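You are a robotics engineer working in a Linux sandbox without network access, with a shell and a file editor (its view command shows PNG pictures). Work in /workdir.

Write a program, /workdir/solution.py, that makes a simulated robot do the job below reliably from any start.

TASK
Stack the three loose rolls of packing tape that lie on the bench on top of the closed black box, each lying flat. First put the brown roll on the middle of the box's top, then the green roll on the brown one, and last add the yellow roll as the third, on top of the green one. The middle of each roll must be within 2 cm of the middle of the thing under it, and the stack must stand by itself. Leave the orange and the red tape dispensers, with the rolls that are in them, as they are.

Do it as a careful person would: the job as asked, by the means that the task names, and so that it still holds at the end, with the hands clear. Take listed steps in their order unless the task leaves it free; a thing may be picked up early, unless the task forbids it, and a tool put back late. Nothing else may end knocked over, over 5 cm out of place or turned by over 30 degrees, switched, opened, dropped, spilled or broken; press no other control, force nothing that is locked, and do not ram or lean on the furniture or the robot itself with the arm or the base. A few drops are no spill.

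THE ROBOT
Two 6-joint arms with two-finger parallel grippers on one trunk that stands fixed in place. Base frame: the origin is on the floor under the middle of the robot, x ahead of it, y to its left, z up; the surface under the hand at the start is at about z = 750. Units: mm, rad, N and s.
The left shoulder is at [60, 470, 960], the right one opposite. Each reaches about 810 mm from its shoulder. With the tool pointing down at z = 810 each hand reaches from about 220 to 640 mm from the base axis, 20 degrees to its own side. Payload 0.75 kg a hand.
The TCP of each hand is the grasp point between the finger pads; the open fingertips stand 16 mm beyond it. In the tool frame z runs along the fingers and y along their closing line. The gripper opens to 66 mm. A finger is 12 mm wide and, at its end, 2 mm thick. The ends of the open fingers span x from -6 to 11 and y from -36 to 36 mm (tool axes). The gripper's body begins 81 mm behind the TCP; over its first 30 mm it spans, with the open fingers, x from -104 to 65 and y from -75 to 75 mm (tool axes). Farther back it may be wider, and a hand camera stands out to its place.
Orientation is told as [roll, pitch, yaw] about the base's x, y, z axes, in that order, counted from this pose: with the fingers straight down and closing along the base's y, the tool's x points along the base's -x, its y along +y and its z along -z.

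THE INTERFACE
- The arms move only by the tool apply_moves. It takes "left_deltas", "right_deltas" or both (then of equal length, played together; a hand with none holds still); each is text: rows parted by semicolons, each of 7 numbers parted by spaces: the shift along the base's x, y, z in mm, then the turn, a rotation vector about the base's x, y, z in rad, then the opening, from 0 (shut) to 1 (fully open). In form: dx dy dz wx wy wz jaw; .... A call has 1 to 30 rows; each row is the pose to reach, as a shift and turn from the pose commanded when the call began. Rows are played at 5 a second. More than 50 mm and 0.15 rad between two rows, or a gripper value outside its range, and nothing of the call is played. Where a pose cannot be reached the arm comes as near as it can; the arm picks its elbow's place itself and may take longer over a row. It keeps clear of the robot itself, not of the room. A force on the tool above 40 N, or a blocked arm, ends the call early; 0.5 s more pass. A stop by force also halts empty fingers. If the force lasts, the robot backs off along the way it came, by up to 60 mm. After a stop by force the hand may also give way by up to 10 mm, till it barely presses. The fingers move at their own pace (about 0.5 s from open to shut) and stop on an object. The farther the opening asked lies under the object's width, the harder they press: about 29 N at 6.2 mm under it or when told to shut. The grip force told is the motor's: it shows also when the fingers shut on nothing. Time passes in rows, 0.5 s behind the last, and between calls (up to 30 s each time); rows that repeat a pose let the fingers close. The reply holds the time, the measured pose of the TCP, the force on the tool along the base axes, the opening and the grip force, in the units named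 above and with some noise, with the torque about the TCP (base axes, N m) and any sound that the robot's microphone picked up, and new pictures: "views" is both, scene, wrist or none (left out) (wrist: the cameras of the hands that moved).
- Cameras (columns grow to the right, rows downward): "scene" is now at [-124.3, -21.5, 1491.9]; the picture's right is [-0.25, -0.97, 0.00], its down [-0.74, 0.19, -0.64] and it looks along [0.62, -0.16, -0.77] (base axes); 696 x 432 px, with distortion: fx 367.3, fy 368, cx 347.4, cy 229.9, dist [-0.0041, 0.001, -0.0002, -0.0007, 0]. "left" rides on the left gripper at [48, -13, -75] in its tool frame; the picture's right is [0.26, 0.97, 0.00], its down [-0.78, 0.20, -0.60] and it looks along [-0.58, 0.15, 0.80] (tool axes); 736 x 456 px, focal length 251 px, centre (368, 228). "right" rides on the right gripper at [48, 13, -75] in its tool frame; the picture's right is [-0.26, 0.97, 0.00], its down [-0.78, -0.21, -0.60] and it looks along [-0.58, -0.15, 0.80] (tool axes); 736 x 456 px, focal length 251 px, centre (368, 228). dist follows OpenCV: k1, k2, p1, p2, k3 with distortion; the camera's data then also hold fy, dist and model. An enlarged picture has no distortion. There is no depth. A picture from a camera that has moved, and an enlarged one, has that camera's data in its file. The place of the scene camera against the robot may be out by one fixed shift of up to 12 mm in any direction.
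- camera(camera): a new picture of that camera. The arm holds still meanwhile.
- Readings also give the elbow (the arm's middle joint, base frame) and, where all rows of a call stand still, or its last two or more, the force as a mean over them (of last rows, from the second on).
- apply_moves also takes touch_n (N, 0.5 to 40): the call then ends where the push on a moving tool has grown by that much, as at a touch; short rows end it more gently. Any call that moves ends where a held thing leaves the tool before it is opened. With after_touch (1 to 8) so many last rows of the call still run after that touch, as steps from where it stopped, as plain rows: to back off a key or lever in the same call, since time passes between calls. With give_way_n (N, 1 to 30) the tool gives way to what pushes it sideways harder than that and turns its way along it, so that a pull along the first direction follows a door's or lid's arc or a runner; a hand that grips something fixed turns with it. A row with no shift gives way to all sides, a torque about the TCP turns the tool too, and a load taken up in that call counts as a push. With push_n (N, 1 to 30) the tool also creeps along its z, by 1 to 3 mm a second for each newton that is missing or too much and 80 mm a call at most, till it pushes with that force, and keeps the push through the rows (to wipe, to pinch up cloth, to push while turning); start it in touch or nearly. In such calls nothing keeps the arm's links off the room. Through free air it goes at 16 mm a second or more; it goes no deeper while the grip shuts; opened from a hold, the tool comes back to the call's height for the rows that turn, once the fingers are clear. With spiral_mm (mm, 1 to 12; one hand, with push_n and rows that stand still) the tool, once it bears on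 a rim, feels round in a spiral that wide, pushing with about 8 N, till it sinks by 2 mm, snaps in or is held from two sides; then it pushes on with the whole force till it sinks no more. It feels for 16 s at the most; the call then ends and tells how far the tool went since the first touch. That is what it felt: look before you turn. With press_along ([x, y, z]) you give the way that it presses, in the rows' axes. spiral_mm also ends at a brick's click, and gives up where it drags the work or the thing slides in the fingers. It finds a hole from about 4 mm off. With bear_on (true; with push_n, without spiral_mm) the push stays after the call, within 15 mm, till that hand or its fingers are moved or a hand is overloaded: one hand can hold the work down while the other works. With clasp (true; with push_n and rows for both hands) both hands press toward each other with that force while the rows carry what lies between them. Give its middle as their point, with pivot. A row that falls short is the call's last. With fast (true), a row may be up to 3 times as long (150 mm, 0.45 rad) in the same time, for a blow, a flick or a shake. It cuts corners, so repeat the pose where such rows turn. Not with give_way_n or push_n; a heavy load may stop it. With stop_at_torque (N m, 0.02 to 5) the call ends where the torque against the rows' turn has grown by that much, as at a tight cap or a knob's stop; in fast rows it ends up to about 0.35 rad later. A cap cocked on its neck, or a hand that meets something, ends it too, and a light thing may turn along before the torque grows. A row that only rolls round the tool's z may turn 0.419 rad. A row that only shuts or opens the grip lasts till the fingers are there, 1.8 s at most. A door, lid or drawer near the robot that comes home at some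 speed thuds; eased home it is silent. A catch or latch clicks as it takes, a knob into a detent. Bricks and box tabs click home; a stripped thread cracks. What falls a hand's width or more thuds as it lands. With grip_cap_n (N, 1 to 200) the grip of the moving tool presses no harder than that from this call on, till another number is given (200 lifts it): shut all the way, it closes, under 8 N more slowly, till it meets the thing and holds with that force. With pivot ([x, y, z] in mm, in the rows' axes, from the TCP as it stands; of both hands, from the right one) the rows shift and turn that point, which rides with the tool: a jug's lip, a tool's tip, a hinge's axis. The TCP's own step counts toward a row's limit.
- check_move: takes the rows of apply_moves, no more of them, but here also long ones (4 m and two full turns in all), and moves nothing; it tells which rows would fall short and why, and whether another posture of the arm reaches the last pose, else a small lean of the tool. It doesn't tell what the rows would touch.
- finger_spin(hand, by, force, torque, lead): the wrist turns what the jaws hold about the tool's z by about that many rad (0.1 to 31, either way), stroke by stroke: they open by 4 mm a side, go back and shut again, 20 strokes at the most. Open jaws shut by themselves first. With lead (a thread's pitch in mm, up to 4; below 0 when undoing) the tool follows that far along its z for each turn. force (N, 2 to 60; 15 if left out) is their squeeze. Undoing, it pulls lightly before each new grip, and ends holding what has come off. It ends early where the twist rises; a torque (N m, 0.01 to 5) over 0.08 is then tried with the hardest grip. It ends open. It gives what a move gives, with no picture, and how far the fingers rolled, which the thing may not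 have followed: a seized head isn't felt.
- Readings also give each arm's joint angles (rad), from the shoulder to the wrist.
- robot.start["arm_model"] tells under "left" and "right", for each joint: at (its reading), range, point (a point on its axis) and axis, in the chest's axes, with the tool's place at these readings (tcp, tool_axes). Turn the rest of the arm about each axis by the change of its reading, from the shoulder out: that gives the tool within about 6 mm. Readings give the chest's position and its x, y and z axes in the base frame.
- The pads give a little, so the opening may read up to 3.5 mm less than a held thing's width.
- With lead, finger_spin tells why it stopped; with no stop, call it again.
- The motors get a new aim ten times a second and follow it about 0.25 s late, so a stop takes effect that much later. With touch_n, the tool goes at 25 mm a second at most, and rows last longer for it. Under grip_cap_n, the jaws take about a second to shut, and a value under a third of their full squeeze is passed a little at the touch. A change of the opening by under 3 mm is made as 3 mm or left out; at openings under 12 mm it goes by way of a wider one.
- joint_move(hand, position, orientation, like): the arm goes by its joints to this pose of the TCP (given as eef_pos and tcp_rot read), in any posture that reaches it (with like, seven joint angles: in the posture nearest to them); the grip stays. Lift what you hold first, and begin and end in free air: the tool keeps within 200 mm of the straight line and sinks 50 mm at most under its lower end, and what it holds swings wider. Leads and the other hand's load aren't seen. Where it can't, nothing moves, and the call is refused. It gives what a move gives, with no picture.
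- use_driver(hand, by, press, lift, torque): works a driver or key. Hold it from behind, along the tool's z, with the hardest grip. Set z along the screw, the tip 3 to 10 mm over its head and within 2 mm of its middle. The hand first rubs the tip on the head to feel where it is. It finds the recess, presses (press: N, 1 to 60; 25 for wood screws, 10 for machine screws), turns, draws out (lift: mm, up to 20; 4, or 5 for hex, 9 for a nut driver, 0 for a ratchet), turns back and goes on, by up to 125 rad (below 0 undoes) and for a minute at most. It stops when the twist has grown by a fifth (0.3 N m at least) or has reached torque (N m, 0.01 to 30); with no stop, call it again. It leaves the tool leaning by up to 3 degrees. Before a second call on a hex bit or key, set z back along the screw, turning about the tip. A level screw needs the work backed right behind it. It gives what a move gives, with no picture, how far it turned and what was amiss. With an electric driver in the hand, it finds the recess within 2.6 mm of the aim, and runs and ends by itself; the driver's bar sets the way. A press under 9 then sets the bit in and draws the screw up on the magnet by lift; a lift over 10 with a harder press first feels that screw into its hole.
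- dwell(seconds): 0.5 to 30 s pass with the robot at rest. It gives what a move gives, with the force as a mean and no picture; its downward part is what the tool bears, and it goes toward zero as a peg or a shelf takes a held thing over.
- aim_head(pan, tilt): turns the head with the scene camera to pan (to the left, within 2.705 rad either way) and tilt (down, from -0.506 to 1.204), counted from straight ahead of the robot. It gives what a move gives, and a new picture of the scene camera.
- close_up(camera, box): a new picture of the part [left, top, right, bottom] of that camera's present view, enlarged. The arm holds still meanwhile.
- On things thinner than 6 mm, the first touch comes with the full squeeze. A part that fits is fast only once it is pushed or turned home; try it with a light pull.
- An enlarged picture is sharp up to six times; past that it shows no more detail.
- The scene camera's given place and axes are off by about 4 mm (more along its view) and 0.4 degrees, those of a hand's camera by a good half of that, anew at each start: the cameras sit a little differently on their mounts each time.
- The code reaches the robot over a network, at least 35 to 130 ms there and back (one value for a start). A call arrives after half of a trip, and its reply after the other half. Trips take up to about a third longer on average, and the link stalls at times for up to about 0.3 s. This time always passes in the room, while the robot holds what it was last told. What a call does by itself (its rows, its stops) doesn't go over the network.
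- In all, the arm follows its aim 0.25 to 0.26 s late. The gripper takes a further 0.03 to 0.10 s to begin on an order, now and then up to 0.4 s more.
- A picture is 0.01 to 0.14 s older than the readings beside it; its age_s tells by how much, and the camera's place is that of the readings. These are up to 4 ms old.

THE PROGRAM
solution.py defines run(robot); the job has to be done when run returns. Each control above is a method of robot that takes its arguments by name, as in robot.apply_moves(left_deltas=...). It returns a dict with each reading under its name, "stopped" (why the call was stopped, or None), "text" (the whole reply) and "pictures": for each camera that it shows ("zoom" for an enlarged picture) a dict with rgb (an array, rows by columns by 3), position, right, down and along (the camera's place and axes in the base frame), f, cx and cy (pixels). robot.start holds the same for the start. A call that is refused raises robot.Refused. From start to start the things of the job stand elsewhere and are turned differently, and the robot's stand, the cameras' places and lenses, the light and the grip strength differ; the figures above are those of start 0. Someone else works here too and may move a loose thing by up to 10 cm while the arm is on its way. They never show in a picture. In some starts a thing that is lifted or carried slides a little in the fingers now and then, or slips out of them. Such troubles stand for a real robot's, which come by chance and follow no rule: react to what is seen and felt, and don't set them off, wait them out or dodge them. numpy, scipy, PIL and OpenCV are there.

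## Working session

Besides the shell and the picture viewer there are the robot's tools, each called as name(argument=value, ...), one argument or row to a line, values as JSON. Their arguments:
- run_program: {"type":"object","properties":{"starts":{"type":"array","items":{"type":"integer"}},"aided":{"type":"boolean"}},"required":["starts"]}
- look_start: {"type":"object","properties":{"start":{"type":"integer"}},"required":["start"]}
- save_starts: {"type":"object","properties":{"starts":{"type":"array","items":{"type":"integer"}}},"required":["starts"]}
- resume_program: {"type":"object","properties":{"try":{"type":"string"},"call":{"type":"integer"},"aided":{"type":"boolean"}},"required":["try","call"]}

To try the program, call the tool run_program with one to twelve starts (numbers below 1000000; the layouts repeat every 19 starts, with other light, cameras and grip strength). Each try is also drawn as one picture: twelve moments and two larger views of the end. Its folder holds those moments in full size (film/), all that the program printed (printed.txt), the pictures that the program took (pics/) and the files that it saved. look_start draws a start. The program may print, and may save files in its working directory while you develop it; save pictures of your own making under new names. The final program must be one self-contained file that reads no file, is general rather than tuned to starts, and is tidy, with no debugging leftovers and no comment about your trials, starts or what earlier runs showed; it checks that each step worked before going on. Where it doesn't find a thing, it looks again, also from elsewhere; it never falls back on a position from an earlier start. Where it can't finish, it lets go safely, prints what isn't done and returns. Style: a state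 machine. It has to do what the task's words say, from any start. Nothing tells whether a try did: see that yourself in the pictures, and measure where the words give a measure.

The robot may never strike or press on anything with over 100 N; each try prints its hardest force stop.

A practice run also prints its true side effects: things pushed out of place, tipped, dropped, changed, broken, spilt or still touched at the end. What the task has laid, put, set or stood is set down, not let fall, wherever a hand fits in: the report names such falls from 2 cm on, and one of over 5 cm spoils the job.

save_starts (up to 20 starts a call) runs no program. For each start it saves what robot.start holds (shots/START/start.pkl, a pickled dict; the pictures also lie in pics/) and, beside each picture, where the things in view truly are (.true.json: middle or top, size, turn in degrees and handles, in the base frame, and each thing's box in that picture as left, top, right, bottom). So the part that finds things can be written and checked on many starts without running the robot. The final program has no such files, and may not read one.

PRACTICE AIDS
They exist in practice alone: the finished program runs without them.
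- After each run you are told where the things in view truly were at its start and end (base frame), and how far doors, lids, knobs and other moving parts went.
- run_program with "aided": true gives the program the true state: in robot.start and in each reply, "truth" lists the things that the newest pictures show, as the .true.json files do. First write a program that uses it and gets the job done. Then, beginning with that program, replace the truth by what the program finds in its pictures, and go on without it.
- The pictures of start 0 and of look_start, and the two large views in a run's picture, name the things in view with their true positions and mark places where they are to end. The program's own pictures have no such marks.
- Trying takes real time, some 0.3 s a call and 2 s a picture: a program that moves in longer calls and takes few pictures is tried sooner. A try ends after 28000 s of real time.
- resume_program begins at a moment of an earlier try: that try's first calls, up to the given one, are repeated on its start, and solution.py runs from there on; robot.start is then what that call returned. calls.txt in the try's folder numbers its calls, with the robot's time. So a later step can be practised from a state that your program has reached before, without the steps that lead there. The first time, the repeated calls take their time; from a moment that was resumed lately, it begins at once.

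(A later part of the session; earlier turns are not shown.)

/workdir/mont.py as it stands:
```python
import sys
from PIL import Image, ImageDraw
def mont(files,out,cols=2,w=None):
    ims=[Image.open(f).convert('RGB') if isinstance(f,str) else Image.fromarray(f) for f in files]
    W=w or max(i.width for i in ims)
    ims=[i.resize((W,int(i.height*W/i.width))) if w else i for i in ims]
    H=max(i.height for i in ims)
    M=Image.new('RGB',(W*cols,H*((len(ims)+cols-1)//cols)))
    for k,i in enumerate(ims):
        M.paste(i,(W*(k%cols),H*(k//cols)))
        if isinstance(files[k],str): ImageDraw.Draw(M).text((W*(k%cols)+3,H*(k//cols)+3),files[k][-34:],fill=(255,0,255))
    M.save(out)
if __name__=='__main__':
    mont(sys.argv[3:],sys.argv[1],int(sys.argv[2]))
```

```bash
cd /workdir; cat > an1.py <<'EOF'
import pickle,sys,numpy as np
np.set_printoptions(suppress=True,linewidth=200)
s,L=pickle.load(open(sys.argv[1]+'/log.pkl','rb'))
cmd={h:np.array(s[h+'_eef_pos']) for h in('left','right')}
for i,(n,tag,k,r) in enumerate(L):
    if n!='apply_moves': continue
    h='left' if 'left_deltas' in k else 'right'
    rows=np.array([[float(v) for v in x.split()] for x in k[h+'_deltas'].split(';')])
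    m=np.array(r[h+'_eef_pos']); d=rows[-1,:3]
    if r['stopped']:
        u=d/np.linalg.norm(d); cmd[h]=cmd[h]+u*((m-cmd[h])@u)
    else: cmd[h]=cmd[h]+d
    print(i+1,h[0],tag.ljust(10),'d',d.round(),'m-cmd',(m-cmd[h]).round(),'F',np.round(r[h+'_ft_force']),'STOP' if r['stopped'] else '')
EOF
python3 an1.py runs/003_start0 | tail -n 27;  python3 an1.py runs/003_start17 | head -n 24; grep -h -E "PLAN|held|  down" runs/003_start17/printed.txt | cut -c1-70
```

```text
20 r lower      d [ -1.   0. -33.] m-cmd [-2. -2.  0.] F [-2. -4. -3.] STOP
22 r open       d [0. 0. 0.] m-cmd [-2. -1.  0.] F [-0. -1. -1.] 
23 r rise       d [ 0.  0. 60.] m-cmd [ -4.  -4. -10.] F [ -1.   1. -10.] 
24 r park       d [  27. -375.  112.] m-cmd [-0.  1.  3.] F [ -1.  -1. -10.] 
28 r look       d [  57.  162. -195.] m-cmd [ 2. -0. 10.] F [ 4. -0.  7.] 
30 r pre        d [ -2.   2. -53.] m-cmd [2. 0. 9.] F [3. 1. 7.] 
32 r down       d [ -0.  -1. -54.] m-cmd [ 2.  2. 10.] F [3. 2. 6.] 
33 r shut       d [0. 0. 0.] m-cmd [ 2.  1. 10.] F [3. 1. 7.] 
34 r carry      d [-18. 171. 172.] m-cmd [ 2. -3.  4.] F [-6. -7.  0.] 
36 r align      d [ 0. -6. -1.] m-cmd [ 1.  0. -4.] F [10. 11.  1.] 
38 r lower      d [  1.  -3. -25.] m-cmd [-1. -0. -0.] F [1. 2. 0.] STOP
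40 r open       d [0. 0. 0.] m-cmd [-1. -0.  0.] F [ 0.  2. -1.] 
41 r rise       d [ 0.  0. 60.] m-cmd [ -0.  -1. -12.] F [-1.  0. -9.] 
42 r park       d [ -41. -329.   86.] m-cmd [-0. -0. -1.] F [-1.  1. -9.] 
46 r look       d [ 247.  189. -193.] m-cmd [-0. -0.  8.] F [4. 1. 6.] 
48 r pre        d [ -0.  -0. -54.] m-cmd [1. 2. 6.] F [4. 1. 5.] 
49 r pre settle d [-1. -2.  2.] m-cmd [-1.  1.  1.] F [9. 4. 3.] 
50 r pre settle d [2. 1. 6.] m-cmd [-3. -0. -6.] F [ 3.  1. -2.] 
51 r pre settle d [2. 1. 7.] m-cmd [ -5.  -2. -12.] F [-8. -3. -6.] 
53 r down       d [  3.   2. -49.] m-cmd [-2. -2. -0.] F [ 2. -0. -1.] STOP
54 r shut       d [0. 0. 0.] m-cmd [-3. -1. -1.] F [13.  5.  1.] 
55 r carry      d [-206.  151.  174.] m-cmd [ 2.  0. -4.] F [14. 15.  4.] 
57 r align      d [ 1. -1. 66.] m-cmd [ 1.  2. -9.] F [-0. -0. -8.] 
59 r lower      d [ 1. -1. 33.] m-cmd [2. 3. 0.] F [10. 13.  8.] STOP
61 r open       d [0. 0. 0.] m-cmd [ 1.  2. -1.] F [-5. -3. -5.] 
62 r rise       d [ 0.  0. 60.] m-cmd [0. 1. 5.] F [-15. -18. -17.] 
63 r park       d [ -47. -340.  -85.] m-cmd [1. 1. 4.] F [12.  0.  7.] 
1 l            d [-36. 289.  32.] m-cmd [ 4. -2.  4.] F [11. -4.  3.] 
2 r            d [ -57. -262.   14.] m-cmd [ 3. -0.  3.] F [12.  0.  5.] 
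7 l look       d [   5. -239. -186.] m-cmd [-2.  4.  6.] F [-4.  4.  4.] 
9 l pre        d [  5.  -6. -48.] m-cmd [-1.  2.  8.] F [ 1. -1.  6.] 
10 l pre settle d [-1.  2. -2.] m-cmd [-0.  1.  8.] F [ 2. -2.  5.] 
12 l down       d [ -1.   1. -55.] m-cmd [-1.  1.  8.] F [ 2. -1.  6.] 
13 l shut       d [0. 0. 0.] m-cmd [-1.  1.  7.] F [-4.  4.  3.] 
14 l carry      d [  -2. -156.  126.] m-cmd [-1.  3.  2.] F [-2.  4.  2.] 
16 l align      d [ 1. -5.  3.] m-cmd [-2.  6.  0.] F [-9. 19. -4.] 
18 l lower      d [  1.  -1. -31.] m-cmd [-1.  4. -0.] F [-9. 15. -5.] STOP
20 l open       d [0. 0. 0.] m-cmd [-1.  3.  2.] F [-3.  5. -2.] 
21 l rise       d [ 0.  0. 60.] m-cmd [ -2.   2. -11.] F [-1.  4. -7.] 
22 l park       d [ -6. 400. 119.] m-cmd [-1. -0.  4.] F [ 2. -2. -8.] 
26 r look       d [  -8.  325. -184.] m-cmd [ 2. -2.  5.] F [3. 3. 6.] 
28 r pre        d [ -1.   1. -48.] m-cmd [ 1. -2.  5.] F [3. 1. 6.] 
30 r down       d [  1.   1. -55.] m-cmd [7. 6. 0.] F [-0.  0.  2.] STOP
31 r shut       d [0. 0. 0.] m-cmd [7. 6. 1.] F [ 2.  1. -1.] 
32 r carry      d [  4. 118. 150.] m-cmd [8. 6. 2.] F [ 0. -0.  4.] 
34 r align      d [-3.  8. 15.] m-cmd [ 7.  6. -2.] F [-12. -23. -10.] 
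36 r lower      d [  1.   0. -29.] m-cmd [7. 6. 0.] F [-10. -19.  -9.] STOP
38 r open       d [0. 0. 0.] m-cmd [7. 6. 3.] F [-10. -18.  -8.] 
39 r rise       d [ 0.  0. 60.] m-cmd [8. 8. 7.] F [-13. -25. -12.] 
40 r park       d [  -0. -460.   34.] m-cmd [ 8. 11.  5.] F [ 0.  1. -9.] 
44 r look       d [ 183.  346. -184.] m-cmd [ 8.  7. 12.] F [4. 4. 6.] 
PLAN 0 0.3998390345318558 left -1 0.0 [307.52 159.48 778.     0.    -0
  held [344.0, -11.0, 889.0] 4 [862.0, 917.0] goal [345. -16. 874.]
  held [344.0, -15.0, 890.0] 4 [862.0, 918.0] goal [345. -16. 874.]
  down [345.0, -17.0, 883.0] 4 [855.0, 911.0]
PLAN 1 0.22327555390110584 right 1 0.0 [ 292.71 -155.58  778.      0. 
  held [348.0, -24.0, 925.0] 3 [899.0, 952.0] goal [345. -16. 922.]
  held [344.0, -16.0, 936.0] 3 [910.0, 963.0] goal [345. -16. 922.]
  down [344.0, -16.0, 933.0] 3 [907.0, 960.0]
PLAN 2 0.5645985789210102 right 1 0.2617993877991494 [ 5.0331e+02 -1.1
  held [351.0, -18.0, 970.0] 0 [946.0, 994.0] goal [345. -16. 970.]
  held [346.0, -15.0, 981.0] 1 [956.0, 1006.0] goal [345. -16. 970.]
  down [345.0, -15.0, 976.0] 1 [951.0, 1001.0]
```

```bash
cd /workdir; sed -n 20,24p runs/003_start17/printed.txt | cut -c1-170; cat > sheet.py <<'EOF'
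import pickle,sys,numpy as np
from mont import mont
s,L=pickle.load(open(sys.argv[1]+'/log.pkl','rb'))
ims=[]
for i in sys.argv[4:]:
    r=L[int(i)-1][3]
    for c,p in r['pictures'].items(): ims.append(p['rgb'])
mont(ims,'pics/a.png',int(sys.argv[2]),int(sys.argv[3]))
EOF
python3 sheet.py runs/003_start17 3 480 4 26 27 29 30 31 33 37 44 47 49 53
```

```text
26 look right t 33.9 err [ 0.7 -1.   2.6] [ 0.008 -0.005 -0.005] F [3.0, 3.4, 6.4] open 46.0 0.1 elb 1.864  []
  roll now [0. 0. 0.]
28 pre right t 35.3 err [-1.  -0.6 -0.1] [-0.001  0.003 -0.   ] F [2.6, 1.0, 5.6] open 46.0 0.2 elb 1.908  []
30 down right t 38.3 err [ 5.7  8.3 21.7] [ 0.037 -0.026  0.007] F [-0.4, 0.2, 1.9] open 46.0 0.0 elb 1.922 stopped in row 4 (right hand): the force on the tool changed b
31 shut right t 39.5 err [0.  0.  0.8] [-0.    -0.001 -0.   ] F [1.5, 1.0, -0.6] open 14.0 21.3 elb 1.922  []
```

View /workdir/pics/a.png

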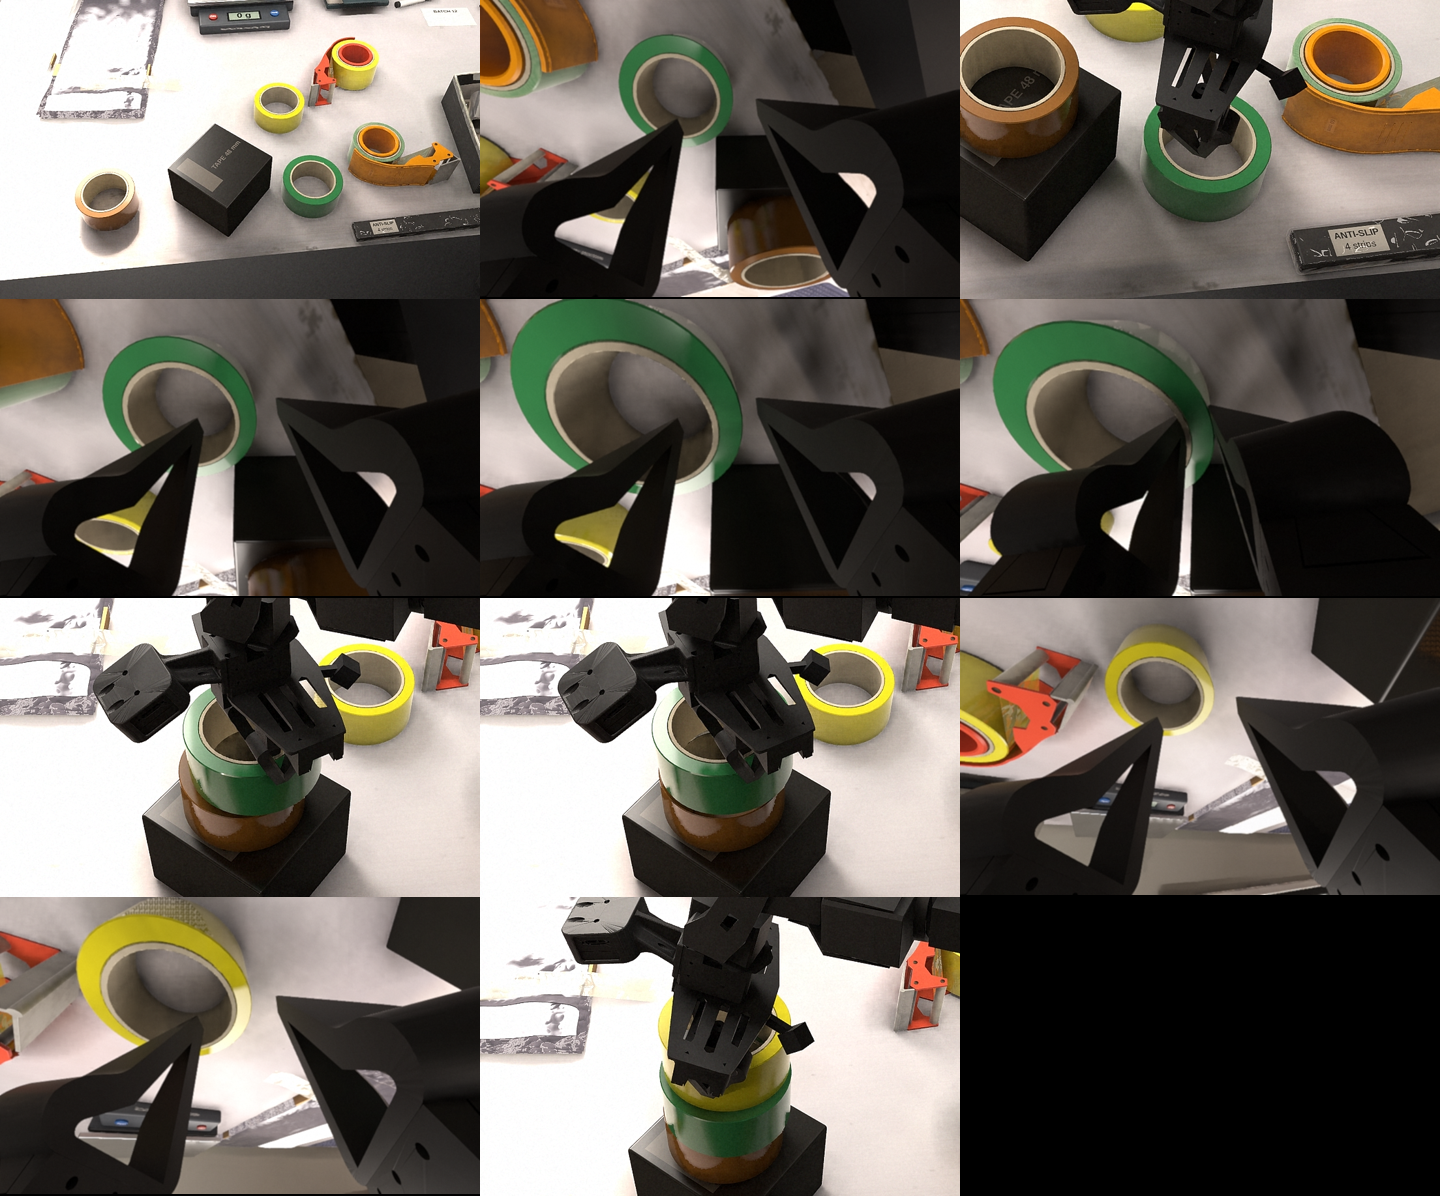

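```bash
cd /workdir; cat > src/vision.py <<'EOF'
# ---------------------------------------------------------------- pictures

class View:
    """One picture with its camera: projection, colours and edge fields."""

    def __init__(self, picture):
        self.rgb = np.asarray(picture["rgb"], np.float32)
        self.height, self.width = self.rgb.shape[:2]
        self.position = np.array(picture["position"], float)
        self.axes = np.array([picture[k] for k in ("right", "down", "along")], float)
        self.focal = np.array([picture["f"], picture.get("fy", picture["f"])], float)
        self.centre = np.array([picture["cx"], picture["cy"]], float)
        self.dist = picture.get("dist")
        red, green, blue = np.moveaxis(np.log(self.rgb + 24), 2, 0)
        self.channels = np.dstack([(red + green + blue) / 3, red - green, (red + green) / 2 - blue])
        self._fields = {}

    def project(self, points):
        local = (points - self.position) @ self.axes.T
        xy = local[..., :2] / np.maximum(local[..., 2:], 5)
        if self.dist is not None:
            k1, k2, p1, p2, k3 = self.dist
            x, y = xy[..., 0], xy[..., 1]
            r2 = np.minimum(x * x + y * y, 4)
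            gain = 1 + r2 * (k1 + r2 * (k2 + r2 * k3))
            xy = np.stack([x * gain + 2 * p1 * x * y + p2 * (r2 + 2 * x * x),
                           y * gain + p1 * (r2 + 2 * y * y) + 2 * p2 * x * y], -1)
        return xy * self.focal + self.centre - 0.5

    def scale(self, point):
        """Pixels per millimetre at a point."""
        return self.focal[0] / max((point - self.position) @ self.axes[2], 20)

    def contains(self, pixels, margin=2):
        return ((pixels[..., 0] >= margin) & (pixels[..., 0] < self.width - 1 - margin)
                & (pixels[..., 1] >= margin) & (pixels[..., 1] < self.height - 1 - margin))

    def sample(self, image, pixels):
        flat = pixels.reshape(-1, 2).astype(np.float32)
        padded = np.resize(flat, (len(flat) // 1024 + 1, 1024, 2))
        values = cv2.remap(image, padded, None, cv2.INTER_LINEAR, borderMode=cv2.BORDER_REPLICATE)
        return values.reshape(padded.shape[0] * 1024, -1)[:len(flat)].reshape(*pixels.shape[:-1], -1)

    def colours(self, points):
        """The colours at those of the points that lie in the picture."""
        pixels = self.project(points)
        return self.sample(self.rgb, pixels)[self.contains(pixels)]

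    def edge_field(self, blur):
        """Edge direction as (cos 2a, sin 2a), of a length near 1 on a clear edge."""
        blur = float(np.clip(2 ** (round(2 * np.log2(blur)) / 2), 0.7, 16))
        if blur not in self._fields:
            smooth = cv2.GaussianBlur(self.channels, (0, 0), max(0.7, blur / 2))
            gx = cv2.Sobel(smooth, cv2.CV_32F, 1, 0) / 8
            gy = cv2.Sobel(smooth, cv2.CV_32F, 0, 1) / 8
            xx, yy, xy = (gx * gx).sum(2), (gy * gy).sum(2), (gx * gy).sum(2)
            floor = (0.05 / max(1.0, blur / 2)) ** 2
            field = np.dstack([xx - yy, 2 * xy]) / (xx + yy + floor)[..., None]
            self._fields[blur] = cv2.GaussianBlur(field, (0, 0), blur / 2)
        return self._fields[blur]


# ---------------------------------------------------------------- shapes

class RollShape:
    """A roll of tape. Its pose is [x, y, z, ax, ay, az]: its middle and its axis."""

    def __init__(self, radius):
        self.radius = radius

    @staticmethod
    def frame(poses, eye):
        """The axis toward the eye, and two radial directions, the first toward the eye."""
        to_eye = eye - poses[:, :3]
        axis = unit(poses[:, 3:])
        axis = axis * np.where(dot(axis, to_eye) < 0, -1, 1)[:, None]
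        near = unit(to_eye - axis * dot(axis, to_eye)[:, None] + 1e-6)
        return axis, near, np.cross(axis, near)

    def edges(self, poses, eye, count):
        """Points on the edges, their directions, and how much each counts."""
        axis, near, side = self.frame(poses, eye)
        eye_out, eye_up = dot(eye - poses[:, :3], near)[:, None], dot(eye - poses[:, :3], axis)[:, None]
        half = ROLL_HEIGHT / 2
        turn = np.tile((np.arange(count) + 0.5) * 2 * np.pi / count, (len(poses), 1))
        cos, sin = np.cos(turn), np.sin(turn)
        face = (eye_up > half) * np.ones_like(turn)
        outside = eye_out * cos > self.radius
        share = ROLL_HEIGHT / (eye_up + half)
        through = face * (np.hypot(HOLE_RADIUS * cos * (1 - share) + eye_out * share,
                                   HOLE_RADIUS * sin * (1 - share)) < HOLE_RADIUS - 2)
        parts = [(radius * cos, radius * sin, height + 0 * turn, -sin, cos, 0 * turn, weight)
                 for radius, height, weight in (
                     (HOLE_RADIUS, half, face), (CORE_RADIUS, half, face),
                     (self.radius, half, np.maximum(face, outside)),
                     (self.radius, -half, 1.0 * outside), (HOLE_RADIUS, -half, 0.5 * through))]
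        steps = max(2, count // 8)
        height = np.tile(np.linspace(-0.8, 0.8, steps) * half, (len(poses), 1))
        graze = np.minimum(self.radius / eye_out, 1) + 0 * height
        for sign in (-1, 1):
            parts.append((self.radius * graze, sign * self.radius * np.sqrt(1 - graze ** 2), height,
                          0 * height, 0 * height, 1 + 0 * height, 1.0 * (graze < 0.8)))
        columns = [np.hstack(column) for column in zip(*parts)]
        basis = np.stack([near, side, axis], 1)
        return (poses[:, None, :3] + np.stack(columns[:3], -1) @ basis,
                np.stack(columns[3:6], -1) @ basis, columns[6])

    def surfaces(self, pose, eye):
        """Points on the tape's face and tread and on the core's inside, as far as they face the eye."""
        axis, near, side = (v[0] for v in self.frame(pose[None], eye))

        def patch(radii, heights, turns):
            r, h, t = (g.reshape(-1, 1) for g in np.meshgrid(radii, heights, turns))
            return pose[:3] + h * axis + r * (np.cos(t) * near + np.sin(t) * side)

        half = ROLL_HEIGHT / 2
        around = np.linspace(0, 2 * np.pi, 40, endpoint=False)
        return {"face": patch([CORE_RADIUS + 3, self.radius - 3], [half], around),
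                "tread": patch([self.radius], np.linspace(-0.6, 0.7, 5) * half, np.linspace(-1.1, 1.1, 16)),
                "core": patch([HOLE_RADIUS], np.array([0.3, 0.55, 0.8]) * half, np.linspace(-0.8, 0.8, 12) + np.pi)}


class BoxShape:
    """The upright box. Its pose is [x, y, z, yaw]: the middle of its top and its turn."""

    @staticmethod
    def edges(poses, eye, count):
        along = np.linspace(-0.85, 0.85, max(3, count // 4))[None, :, None]
        top, drop = poses[:, None, :3], BOX_HEIGHT * UP
        normals = [heading(poses[:, 3] + k * np.pi / 2)[:, None] for k in range(4)]
        facing = [dot(eye - top, n) > BOX_WIDTH / 2 for n in normals]
        parts = []
        for k in range(4):
            out, nxt = normals[k], normals[(k + 1) % 4]
            rim = top + BOX_WIDTH / 2 * (out + along * nxt)
            post = top + BOX_WIDTH / 2 * (out + nxt) - drop * (1 + along) / 2
            parts += [(rim, nxt, np.where(facing[k], 0.4, 1.0)), (rim - drop, nxt, 0.7 * facing[k]),
                      (post, UP, 0.7 * (facing[k] != facing[(k + 1) % 4]))]
        return (np.hstack([p for p, _, _ in parts]),
                np.hstack([np.broadcast_to(d, p.shape) for p, d, _ in parts]),
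                np.hstack([np.broadcast_to(w, p.shape[:2]) for p, _, w in parts]))

    @staticmethod
    def surfaces(pose, eye):
        """Points on the top and on the walls that face the eye."""
        a, b = (g.reshape(-1, 1) for g in np.meshgrid(*[np.linspace(-0.85, 0.85, 7)] * 2))
        normals = [heading(pose[3] + k * np.pi / 2) for k in range(4)]
        walls = [pose[:3] + BOX_WIDTH / 2 * (n + a * np.cross(UP, n)) - BOX_HEIGHT * UP * (1 + b) / 2
                 for n in normals if (eye - pose[:3]) @ n > BOX_WIDTH]
        top = pose[:3] + BOX_WIDTH / 2 * (a * normals[0] + b * normals[1])
        return {"top": top, "walls": np.vstack(walls) if walls else top}


# ---------------------------------------------------------------- fitting shapes to edges

def edge_pixels(view, shape, poses, count, hidden=None):
    """Where a shape's edges fall in a picture: pixels, unit normals and weights."""
    points, directions, weights = shape.edges(poses, view.position, count)
    pixels = view.project(points)
    run = unit(view.project(points + directions) - pixels + 1e-9)
    weights = weights * view.contains(pixels)
    if hidden is not None:
        weights = weights * (view.sample(hidden, pixels)[..., 0] < 0.5)
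    return pixels, np.stack([-run[..., 1], run[..., 0]], -1), weights


def edge_score(view, shape, poses, blur, count=24, hidden=None):
    """How well the edges of each pose agree with the picture, from about 0 to 1."""
    scores = []
    for start in range(0, len(poses), 1000):
        pixels, normals, weights = edge_pixels(view, shape, poses[start:start + 1000], count, hidden)
        field = view.sample(view.edge_field(blur), pixels)
        nx, ny = normals[..., 0], normals[..., 1]
        agreement = field[..., 0] * (nx * nx - ny * ny) + field[..., 1] * 2 * nx * ny
        scores.append((agreement * weights).sum(1) / (weights.sum(1) + 0.25 * count))
    return np.concatenate(scores)


def snap(view, shape, pose, guess, spread, hidden=None):
    """Draw a nearly right pose onto the edges, held lightly toward the guess."""
    pose = pose.copy()
    scale = view.scale(pose[:3])
    smooth = cv2.GaussianBlur(view.channels, (0, 0), max(0.7, 0.25 * scale))
    nudges = np.diag(np.where(np.arange(len(pose)) < 3, 0.2, 0.004))
    for width in np.array([2.0, 1.5, 1.5, 1.0, 1.0]) * max(scale, 1.2):
        pixels, normals, weights = edge_pixels(view, shape, np.vstack([pose, pose + nudges]), 72, hidden)
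        offsets = np.linspace(-width, width, 21)
        probe = pixels[0][:, None] + offsets[None, :, None] * normals[0][:, None]
        step = 0.6 * normals[0][:, None]
        contrast = np.linalg.norm(view.sample(smooth, probe + step) - view.sample(smooth, probe - step), axis=2)
        peak = contrast.argmax(1)
        strength = contrast.max(1)
        trust = weights[0] * (peak > 0) * (peak < 20) * strength / (strength + 0.04)
        trust = trust * (strength > 0.02) * (1 - (offsets[peak] / width) ** 2)
        slopes = dot(pixels[1:] - pixels[0], normals[0]).T / np.diag(nudges)
        trust = trust / (0.5 * max(scale, 1.0)) ** 2 / 4
        normal = slopes.T @ (slopes * trust[:, None]) + np.diag(spread ** -2.0)
        pose += np.linalg.solve(normal, slopes.T @ (trust * offsets[peak]) + (guess - pose) / spread ** 2)
    return pose


def fit(view, shape, guess, spread, tries=1500, hidden=None):
    """The pose near the guess that suits the picture best, and its score."""
    random = np.random.default_rng(0)
    guess, spread = np.array(guess, float), np.array(spread, float)
    scale = view.scale(guess[:3])
    stride = np.minimum(spread, np.where(np.arange(len(guess)) < 3, 5.0, 0.07))

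    def ranked(poses, blur, count):
        score = edge_score(view, shape, poses, blur * scale, count, hidden)
        return poses[np.argsort(0.004 * (((poses - guess) / spread) ** 2).sum(1) - score)]

    poses = ranked(np.vstack([guess, guess + spread * random.normal(size=(tries, len(guess)))]), 4.0, 20)
    for blur, shrink in ((2.8, 0.7), (2.0, 0.45), (1.4, 0.3), (1.0, 0.2)):
        best = poses[:20]
        noise = shrink * stride * random.normal(size=(15, *best.shape))
        poses = ranked(np.vstack([best, *(best + noise)]), blur, 28)
    poses = np.array([snap(view, shape, pose, guess, spread, hidden) for pose in poses[[0, 3, 9]]])
    pose = ranked(poses, 0.7, 72)[0]
    return pose, edge_score(view, shape, pose[None], 0.7 * scale, 72, hidden)[0]
EOF
cat > src/head.py <<'EOF'
import cv2
import numpy as np
from scipy.spatial.transform import Rotation
UP = np.array([0.0, 0.0, 1.0])
BENCH_Z=750
ROLL_HEIGHT, HOLE_RADIUS, CORE_RADIUS = 48.0, 38.0, 41.0
ROLL_RADIUS = {"brown": 50.5, "green": 52.5, "yellow": 50.5}
BOX_WIDTH, BOX_HEIGHT = 130.0, 100.0
def unit(v): return v / np.linalg.norm(v, axis=-1, keepdims=True)
def dot(a, b): return (a * b).sum(-1)
def heading(a): return np.stack([np.cos(a), np.sin(a), 0 * a], -1)
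EOF
cat > t1.py <<'EOF'
import pickle,sys,time,glob
exec(open('src/head.py').read()); exec(open('src/vision.py').read())
np.set_printoptions(suppress=True,linewidth=200,precision=2)
# radii check: radial profiles on close-ups
for d in sorted(glob.glob('runs/003_*')):
    s,L=pickle.load(open(d+'/log.pkl','rb')); k=0
    for n,tag,kw,r in L:
        if tag!='roll': continue
        col=list(ROLL_RADIUS)[k]; T=[t for t in s['truth'] if t['name']=='tape roll'][k]; k+=1
        v=View(r['pictures']['zoom']); sh=RollShape(ROLL_RADIUS[col]); t0=time.time()
        p,sc=fit(v,sh,np.r_[T['centre'],0,0,1],[10,10,10,.05,.05,.001]); t1=time.time()-t0
        ax,ne,si=[x[0] for x in sh.frame(p[None],v.position)]
        a=np.linspace(0,2*np.pi,200)[:,None,None]; rr=np.arange(34,57,.1)
        pts=p[:3]+24*ax+rr[None,:,None]*(np.cos(a)*ne+np.sin(a)*si)
        prof=v.sample(v.channels,v.project(pts)); g=np.linalg.norm(np.diff(prof,axis=1),axis=2).mean(0)
        pk=[round(rr[i]+.05,2) for i in range(1,len(g)-1) if g[i]==g[max(0,i-6):i+7].max() and g[i]>g.max()*.25]
        print(d[-8:],col,p[:3]-T['centre'],p[3:],round(sc,2),np.array(pk),round(t1,2))
EOF
python3 t1.py
```

```text
3_start0 brown [-5.81  4.    9.47] [ 0.01 -0.    1.  ] 0.63 [37.75 40.65 50.75] 0.26
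3_start0 green [-3.53  8.17  4.99] [ 0.01 -0.    1.  ] 0.67 [37.75 40.85 52.75] 0.23
3_start0 yellow [-4.9  8.   3. ] [ 0.01 -0.01  1.  ] 0.71 [37.75 40.85 51.25] 0.22
_start11 brown [-2.85  8.74 16.82] [ 0. -0.  1.] 0.64 [37.75 40.55 50.85] 0.22
_start11 green [ 1.3  13.71 13.63] [0. 0. 1.] 0.72 [37.75 40.75 52.85] 0.18
_start11 yellow [-0.05 14.71 13.31] [-0. -0.  1.] 0.77 [37.75 40.85 51.35] 0.17
_start17 brown [-9.44 -3.95 10.68] [ 0.01 -0.    1.  ] 0.67 [37.75 40.75 50.85] 0.17
_start17 green [-8.09  0.1   9.57] [0.01 0.   1.  ] 0.69 [37.75 40.75 52.85] 0.21
_start17 yellow [-8.28  0.21  7.42] [-0. -0.  1.] 0.73 [37.75 40.75 51.15] 0.21
3_start8 brown [-5.18  1.25  2.7 ] [0.02 0.   1.  ] 0.66 [37.75 40.65 50.85] 0.21
3_start8 green [-2.78  5.59  3.18] [0.02 0.01 1.  ] 0.71 [37.85 40.75 52.75] 0.16
3_start8 yellow [-2.84  4.93 -1.07] [0.01 0.01 1.  ] 0.71 [37.85 40.95 50.75] 0.16
```

```bash
cd /workdir; sed -i 's/smooth = cv2.GaussianBlur(view.channels, (0, 0), max(0.7, 0.25 \* scale))/smooth = cv2.GaussianBlur(view.rgb, (0, 0), max(0.7, 0.25 * scale)) \/ 200/' src/vision.py
sed -i 's/48.0, 38.0, 41.0/48.0, 37.6, 40.5/' src/head.py
cat > t1.py <<'EOF'
import pickle,sys,time,glob
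exec(open('src/head.py').read()); exec(open('src/vision.py').read())
np.set_printoptions(suppress=True,linewidth=200,precision=2)
for d in sorted(glob.glob('runs/003_*')):
    s,L=pickle.load(open(d+'/log.pkl','rb')); k=0
    for n,tag,kw,r in L:
        if tag=='stack' and k==0:
            T=[t for t in s['truth'] if t['name']=='tape box'][0]; v=View(r['pictures']['zoom'])
            g=np.r_[T['centre'][:2],850,np.radians(T['yaw'])]
            p,sc=fit(v,BoxShape,g,[10,10,10,.05]); print('box',p-g,sc)
        if tag=='pre' and n=='camera':
            v=View(r['pictures'][kw['camera']]); hid=(v.rgb.max(2)<45).astype(np.float32)
        elif tag=='roll':
            col=list(ROLL_RADIUS)[k]; T=[t for t in s['truth'] if t['name']=='tape roll'][k]; k+=1
            v=View(r['pictures']['zoom']); hid=None
        else: continue
        sh=RollShape(ROLL_RADIUS[col]); t0=time.time()
        p,sc=fit(v,sh,np.r_[T['centre'],0,0,1],[10,10,10,.05,.05,.001],hidden=hid); t1=time.time()-t0
        ax,ne,si=[x[0] for x in sh.frame(p[None],v.position)]
        a=np.linspace(0,2*np.pi,200)[:,None,None]; rr=np.arange(34,57,.1)
        pts=p[:3]+24*ax+rr[None,:,None]*(np.cos(a)*ne+np.sin(a)*si)
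        prof=v.sample(v.rgb,v.project(pts)); g=np.linalg.norm(np.diff(prof,axis=1),axis=2).mean(0)
        pk=[round(rr[i]+.05,2) for i in range(1,len(g)-1) if g[i]==g[max(0,i-6):i+7].max() and g[i]>g.max()*.3]
        print(d[-8:],tag,col,p[:3]-T['centre'],p[3:],round(sc,2),np.array(pk),round(t1,2))
EOF
python3 t1.py
```

```text
box [  6.45   4.16 -10.1    0.  ] 0.70596681888786
3_start0 roll brown [-7.41  3.69 12.05] [ 0.01 -0.01  1.  ] 0.65 [37.55 40.35 41.15 50.35] 0.2
3_start0 pre brown [  0.59 -12.12  -2.14] [0.04 0.02 1.  ] 0.65 [37.65 41.25 50.45] 0.21
3_start0 roll green [-5.64  9.45  8.4 ] [ 0.01 -0.    1.  ] 0.71 [37.55 40.45 52.35] 0.2
3_start0 pre green [-3.89 -3.12  3.74] [ 0.04 -0.01  1.  ] 0.74 [37.55 40.55 52.55] 0.21
3_start0 roll yellow [-9.66  9.72  8.09] [ 0. -0.  1.] 0.74 [37.45 40.35 50.25] 0.2
3_start0 pre yellow [-2.76 -0.89  3.18] [ 0.03 -0.02  1.  ] 0.7 [37.55 40.45 41.25 50.45] 0.21
box [10.4  13.22 -1.07  0.01] 0.6973659386598433
_start11 roll brown [-4.7   7.67 19.87] [-0. -0.  1.] 0.65 [37.55 40.25 50.45] 0.2
_start11 pre brown [-4.83  8.55  4.47] [ 0.02 -0.06  1.  ] 0.59 [37.45 40.45 50.55] 0.21
_start11 roll green [-0.82 14.26 16.99] [-0.  0.  1.] 0.75 [37.65 40.45 52.55] 0.16
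_start11 pre green [ 3.58 -5.28  2.81] [ 0.04 -0.01  1.  ] 0.65 [37.55 40.25 41.25 52.65] 0.22
_start11 roll yellow [-3.24 15.05 16.81] [-0. -0.  1.] 0.79 [37.65 40.45 41.35 50.45] 0.16
_start11 pre yellow [ 0.88 -6.18  2.43] [ 0.04 -0.03  1.  ] 0.76 [37.65 40.35 41.35 50.45] 0.21
box [ 2.8  -1.88 -7.27 -0.01] 0.729955913738981
_start17 roll brown [-11.46  -4.88  13.94] [ 0. -0.  1.] 0.7 [37.55 40.45 50.45] 0.15
_start17 pre brown [ 1.73 -0.64  2.74] [-0.02 -0.03  1.  ] 0.74 [37.55 40.45 50.65] 0.21
_start17 roll green [-10.2    0.95  13.04] [ 0. -0.  1.] 0.71 [37.55 40.45 52.45] 0.2
_start17 pre green [-3.5   1.06  4.34] [-0.02 -0.01  1.  ] 0.67 [37.45 40.45 52.95] 0.21
_start17 roll yellow [-11.8    1.02  11.36] [-0. -0.  1.] 0.75 [37.65 40.45 50.55] 0.2
_start17 pre yellow [-5.76  1.69  4.15] [-0.02 -0.01  1.  ] 0.62 [37.55 40.45 41.25 50.45] 0.21
box [  7.9    0.74 -15.61   0.01] 0.6808104960466648
3_start8 roll brown [-6.9   0.92  5.57] [0.01 0.   1.  ] 0.66 [37.55 40.35 41.15 50.45] 0.2
3_start8 pre brown [ -0.73 -10.48  -1.83] [-0.02  0.04  1.  ] 0.7 [37.65 40.35 41.25 50.45] 0.21
3_start8 roll green [-4.75  6.82  6.38] [0.01 0.01 1.  ] 0.74 [37.65 40.35 52.45] 0.15
3_start8 pre green [-5.57 -7.31  3.48] [0.02 0.03 1.  ] 0.71 [37.65 40.45 52.35] 0.21
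3_start8 roll yellow [-7.17  6.51  3.62] [0.01 0.01 1.  ] 0.72 [37.65 40.45 41.35 50.45] 0.15
3_start8 pre yellow [-3.46 -3.75  4.74] [0.02 0.04 1.  ] 0.73 [37.55 40.35 41.35 50.45] 0.21
```

```bash
cd /workdir; cat > t2.py <<'EOF'
import pickle,sys,time,glob
from scipy.optimize import least_squares
exec(open('src/head.py').read()); exec(open('src/vision.py').read())
np.set_printoptions(suppress=True,linewidth=200,precision=4)
for d in sorted(glob.glob('runs/003_*')):
    s,L=pickle.load(open(d+'/log.pkl','rb')); k=0; O=[]; ns=0
    for n,tag,kw,r in L:
        if tag=='stack':
            v=View(r['pictures']['zoom'])
            if ns==0:
                T=[t for t in s['truth'] if t['name']=='tape box'][0]
                g=np.r_[T['centre'][:2],850,np.radians(T['yaw'])]
                p,sc=fit(v,BoxShape,g,[10,10,10,.05]); O.append(('box',p[:3],g[:3]))
            else:
                T=[t for t in r['truth'] if t['name']=='tape roll' and abs(t['centre'][2]-826-48*ns)<3]
                if T:
                    col=list(ROLL_RADIUS)[ns-1]
                    p,sc=fit(v,RollShape(ROLL_RADIUS[col]),np.r_[T[0]['centre'],0,0,1],[10,10,10,.05,.05,.001]); O.append((col+'S',p[:3],np.array(T[0]['centre'])))
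            ns+=1
        if tag=='roll':
            col=list(ROLL_RADIUS)[k]; T=[t for t in s['truth'] if t['name']=='tape roll'][k]; k+=1
            v=View(r['pictures']['zoom'])
            p,sc=fit(v,RollShape(ROLL_RADIUS[col]),np.r_[T['centre'],0,0,1],[10,10,10,.05,.05,.001]); O.append((col,p[:3],np.array(T['centre'])))
    A=np.array([o[1] for o in O])-v.position; B=np.array([o[2] for o in O])-v.position
    f=lambda x:np.r_[(unit(Rotation.from_rotvec(x[3:]).apply(A))-unit(B-x[:3])).ravel()*800,x[3:]*20]
    x=least_squares(f,np.zeros(6)); print(d,x.x,np.abs(x.fun).max())
    print('   ',[(o[0],float(round(np.linalg.norm(b-x.x[:3])/np.linalg.norm(a),4))) for o,a,b in zip(O,A,B)])
EOF
python3 t2.py
```

```text
runs/003_start0 [-4.7037 -2.1941 -0.8112 -0.0043 -0.0052 -0.0007] 0.343647804295788
    [('box', 0.9877), ('brown', 1.0186), ('brownS', 1.0164), ('green', 1.0155), ('greenS', 1.0168), ('yellow', 1.0167)]
runs/003_start11 [-2.2309 -7.1206 -3.0101 -0.0032  0.0054 -0.0069] 0.3673693959088231
    [('box', 0.9894), ('brown', 1.0195), ('brownS', 1.0172), ('green', 1.0169), ('greenS', 1.0174), ('yellow', 1.0151), ('yellowS', 1.0171)]
runs/003_start17 [ 4.1327  4.8838 -1.3391 -0.0024  0.001  -0.0033] 0.24496549726507055
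    [('box', 0.9863), ('brown', 1.0165), ('brownS', 1.0149), ('green', 1.0166), ('greenS', 1.0151), ('yellow', 1.0138), ('yellowS', 1.0153)]
runs/003_start8 [-6.4188 -5.0834  2.9823  0.0056 -0.0073 -0.0032] 0.8308299375380024
    [('box', 0.9859), ('brown', 1.0174), ('brownS', 1.0152), ('green', 1.0156), ('greenS', 1.0148), ('yellow', 1.0141), ('yellowS', 1.015)]
```

save_starts(
  starts=[20,21,22,23,24,25,26,27,28,29,30,31,32,33,34,35,36,37,38,39],
)

```text
shots/20: start.pkl, pics/000_scene.true.json, pics/000_right.true.json, pics/000_left.true.json
shots/21: start.pkl, pics/000_scene.true.json, pics/000_right.true.json, pics/000_left.true.json
shots/22: start.pkl, pics/000_scene.true.json, pics/000_right.true.json, pics/000_left.true.json
shots/23: start.pkl, pics/000_scene.true.json, pics/000_right.true.json, pics/000_left.true.json
shots/24: start.pkl, pics/000_scene.true.json, pics/000_right.true.json, pics/000_left.true.json
shots/25: start.pkl, pics/000_scene.true.json, pics/000_right.true.json, pics/000_left.true.json
shots/26: start.pkl, pics/000_scene.true.json, pics/000_right.true.json, pics/000_left.true.json
shots/27: start.pkl, pics/000_scene.true.json, pics/000_right.true.json, pics/000_left.true.json
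shots/28: start.pkl, pics/000_scene.true.json, pics/000_right.true.json, pics/000_left.true.json
shots/29: start.pkl, pics/000_scene.true.json, pics/000_right.true.json, pics/000_left.true.json
shots/30: start.pkl, pics/000_scene.true.json, pics/000_right.true.json, pics/000_left.true.json
shots/31: start.pkl, pics/000_scene.true.json, pics/000_right.true.json, pics/000_left.true.json
shots/32: start.pkl, pics/000_scene.true.json, pics/000_right.true.json, pics/000_left.true.json
shots/33: start.pkl, pics/000_scene.true.json, pics/000_right.true.json, pics/000_left.true.json
shots/34: start.pkl, pics/000_scene.true.json, pics/000_right.true.json, pics/000_left.true.json
shots/35: start.pkl, pics/000_scene.true.json, pics/000_right.true.json, pics/000_left.true.json
shots/36: start.pkl, pics/000_scene.true.json, pics/000_right.true.json, pics/000_left.true.json
shots/37: start.pkl, pics/000_scene.true.json, pics/000_right.true.json, pics/000_left.true.json
shots/38: start.pkl, pics/000_scene.true.json, pics/000_right.true.json, pics/000_left.true.json
shots/39: start.pkl, pics/000_scene.true.json, pics/000_right.true.json, pics/000_left.true.json
```

```bash
cd /workdir; sed -i 's/48.0, 37.6, 40.5/48.0, 38.2, 41.1/; s/"brown": 50.5, "green": 52.5, "yellow": 50.5/"brown": 51.3, "green": 53.3, "yellow": 51.2/; s/130.0, 100.0/128.5, 99.5/' src/head.py
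cat > t3.py <<'EOF'
import pickle,sys,time,glob,json
exec(open('src/head.py').read()); exec(open('src/vision.py').read())
np.set_printoptions(suppress=True,linewidth=200,precision=2)
S={}
for s in range(40):
    d=pickle.load(open(f'shots/{s}/start.pkl','rb')); T=json.load(open(f'shots/{s}/pics/000_scene.true.json'))['things']
    v=View(d['pictures']['scene']); k=0
    gx,gy=np.meshgrid(np.arange(260,640,10),np.arange(-500,400,10)); bc=v.colours(np.c_[gx.ravel(),gy.ravel(),750+0*gx.ravel()])
    bc=bc[(bc.max(1)<245)&(bc.min(1)>70)]; w=np.median(bc/bc.mean(1,keepdims=True),0); S.setdefault('white',[]).append(w)
    for t in T:
        if t['name']=='tape roll': col=list(ROLL_RADIUS)[k]; k+=1; R=ROLL_RADIUS[col]
        elif t['name'] in('green tape roll','yellow tape roll'): col='D'+t['name'][:3]; R=51
        else: continue
        sh=RollShape(R); p,sc=fit(v,sh,np.r_[t['centre'],0,0,1],[7,7,5,.01,.01,.001],tries=300)
        S.setdefault(col+' score',[]).append([sc,0,0])
        for n,pts in sh.surfaces(p,v.position).items():
            c=v.colours(pts)/w; m=np.median(c,0); h=cv2.cvtColor((c[None]/255).astype(np.float32),cv2.COLOR_RGB2HSV)[0]; h[:,0]=(h[:,0]+60)%360-60
            S.setdefault(col+' '+n,[]).append(np.median(h,0))
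for k,a in S.items():
    a=np.array(a); print(k.ljust(14),*[np.percentile(a[:,i],[0,10,50,90,100]) for i in range(1 if 'score' in k else 3)])
EOF
sleep 5; ls shots | wc -l; python3 t3.py
```

```text
40
white          [0.96 1.   1.04 1.08 1.12] [0.96 0.98 0.99 1.   1.  ] [0.9  0.94 0.97 1.02 1.03]
brown score    [0.68 0.7  0.73 0.79 0.82]
brown face     [25.22 27.58 30.02 35.16 67.25] [0.07 0.11 0.3  0.51 0.68] [0.31 0.46 0.59 0.84 0.95]
brown tread    [23.2  24.73 25.79 26.9  27.4 ] [0.37 0.38 0.41 0.44 0.49] [0.22 0.23 0.25 0.3  0.42]
brown core     [35.78 37.36 41.5  43.11 44.78] [0.26 0.28 0.32 0.39 0.47] [0.16 0.21 0.25 0.31 0.44]
green score    [0.78 0.79 0.82 0.83 0.84]
green face     [126.86 128.93 132.08 133.78 136.12] [0.4  0.42 0.47 0.51 0.53] [0.24 0.29 0.34 0.43 0.46]
green tread    [119.26 122.93 128.65 134.77 136.76] [0.22 0.24 0.28 0.31 0.39] [0.14 0.16 0.21 0.28 0.29]
green core     [38.   41.3  43.49 45.44 46.41] [0.23 0.24 0.27 0.3  0.34] [0.2  0.21 0.27 0.33 0.36]
yellow score   [0.52 0.67 0.83 0.85 0.86]
yellow face    [55.09 56.75 58.18 59.45 61.26] [0.52 0.56 0.61 0.66 0.67] [0.47 0.6  0.69 0.82 0.94]
yellow tread   [51.75 54.12 55.73 57.21 59.48] [0.55 0.57 0.6  0.64 0.65] [0.3  0.38 0.45 0.53 0.61]
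yellow core    [38.07 42.3  44.99 47.63 49.65] [0.16 0.2  0.24 0.27 0.34] [0.21 0.27 0.33 0.4  0.46]
Dgre score     [0.57 0.62 0.65 0.68 0.7 ]
Dgre face      [ 45.05  48.99  66.94  90.07 103.6 ] [0.19 0.21 0.27 0.36 0.39] [0.25 0.37 0.45 0.54 0.62]
Dgre tread     [ 32.19  44.05  98.59 110.12 124.43] [0.17 0.18 0.21 0.41 0.82] [0.21 0.24 0.31 0.38 0.52]
Dgre core      [26.36 28.69 30.54 32.24 34.09] [0.83 0.85 0.89 0.95 0.98] [0.23 0.33 0.41 0.52 0.58]
Dyel score     [0.12 0.21 0.54 0.78 0.79]
Dyel face      [37.52 48.69 55.57 59.4  62.99] [0.2  0.47 0.55 0.61 0.62] [0.08 0.21 0.79 0.94 1.01]
Dyel tread     [ 9.08 47.21 55.38 57.81 58.17] [0.58 0.59 0.62 0.66 0.68] [0.38 0.42 0.58 0.73 0.75]
Dyel core      [ 7.08  8.21 10.56 15.72 20.83] [0.28 0.31 0.8  0.83 0.84] [0.1  0.11 0.45 0.56 0.65]
```

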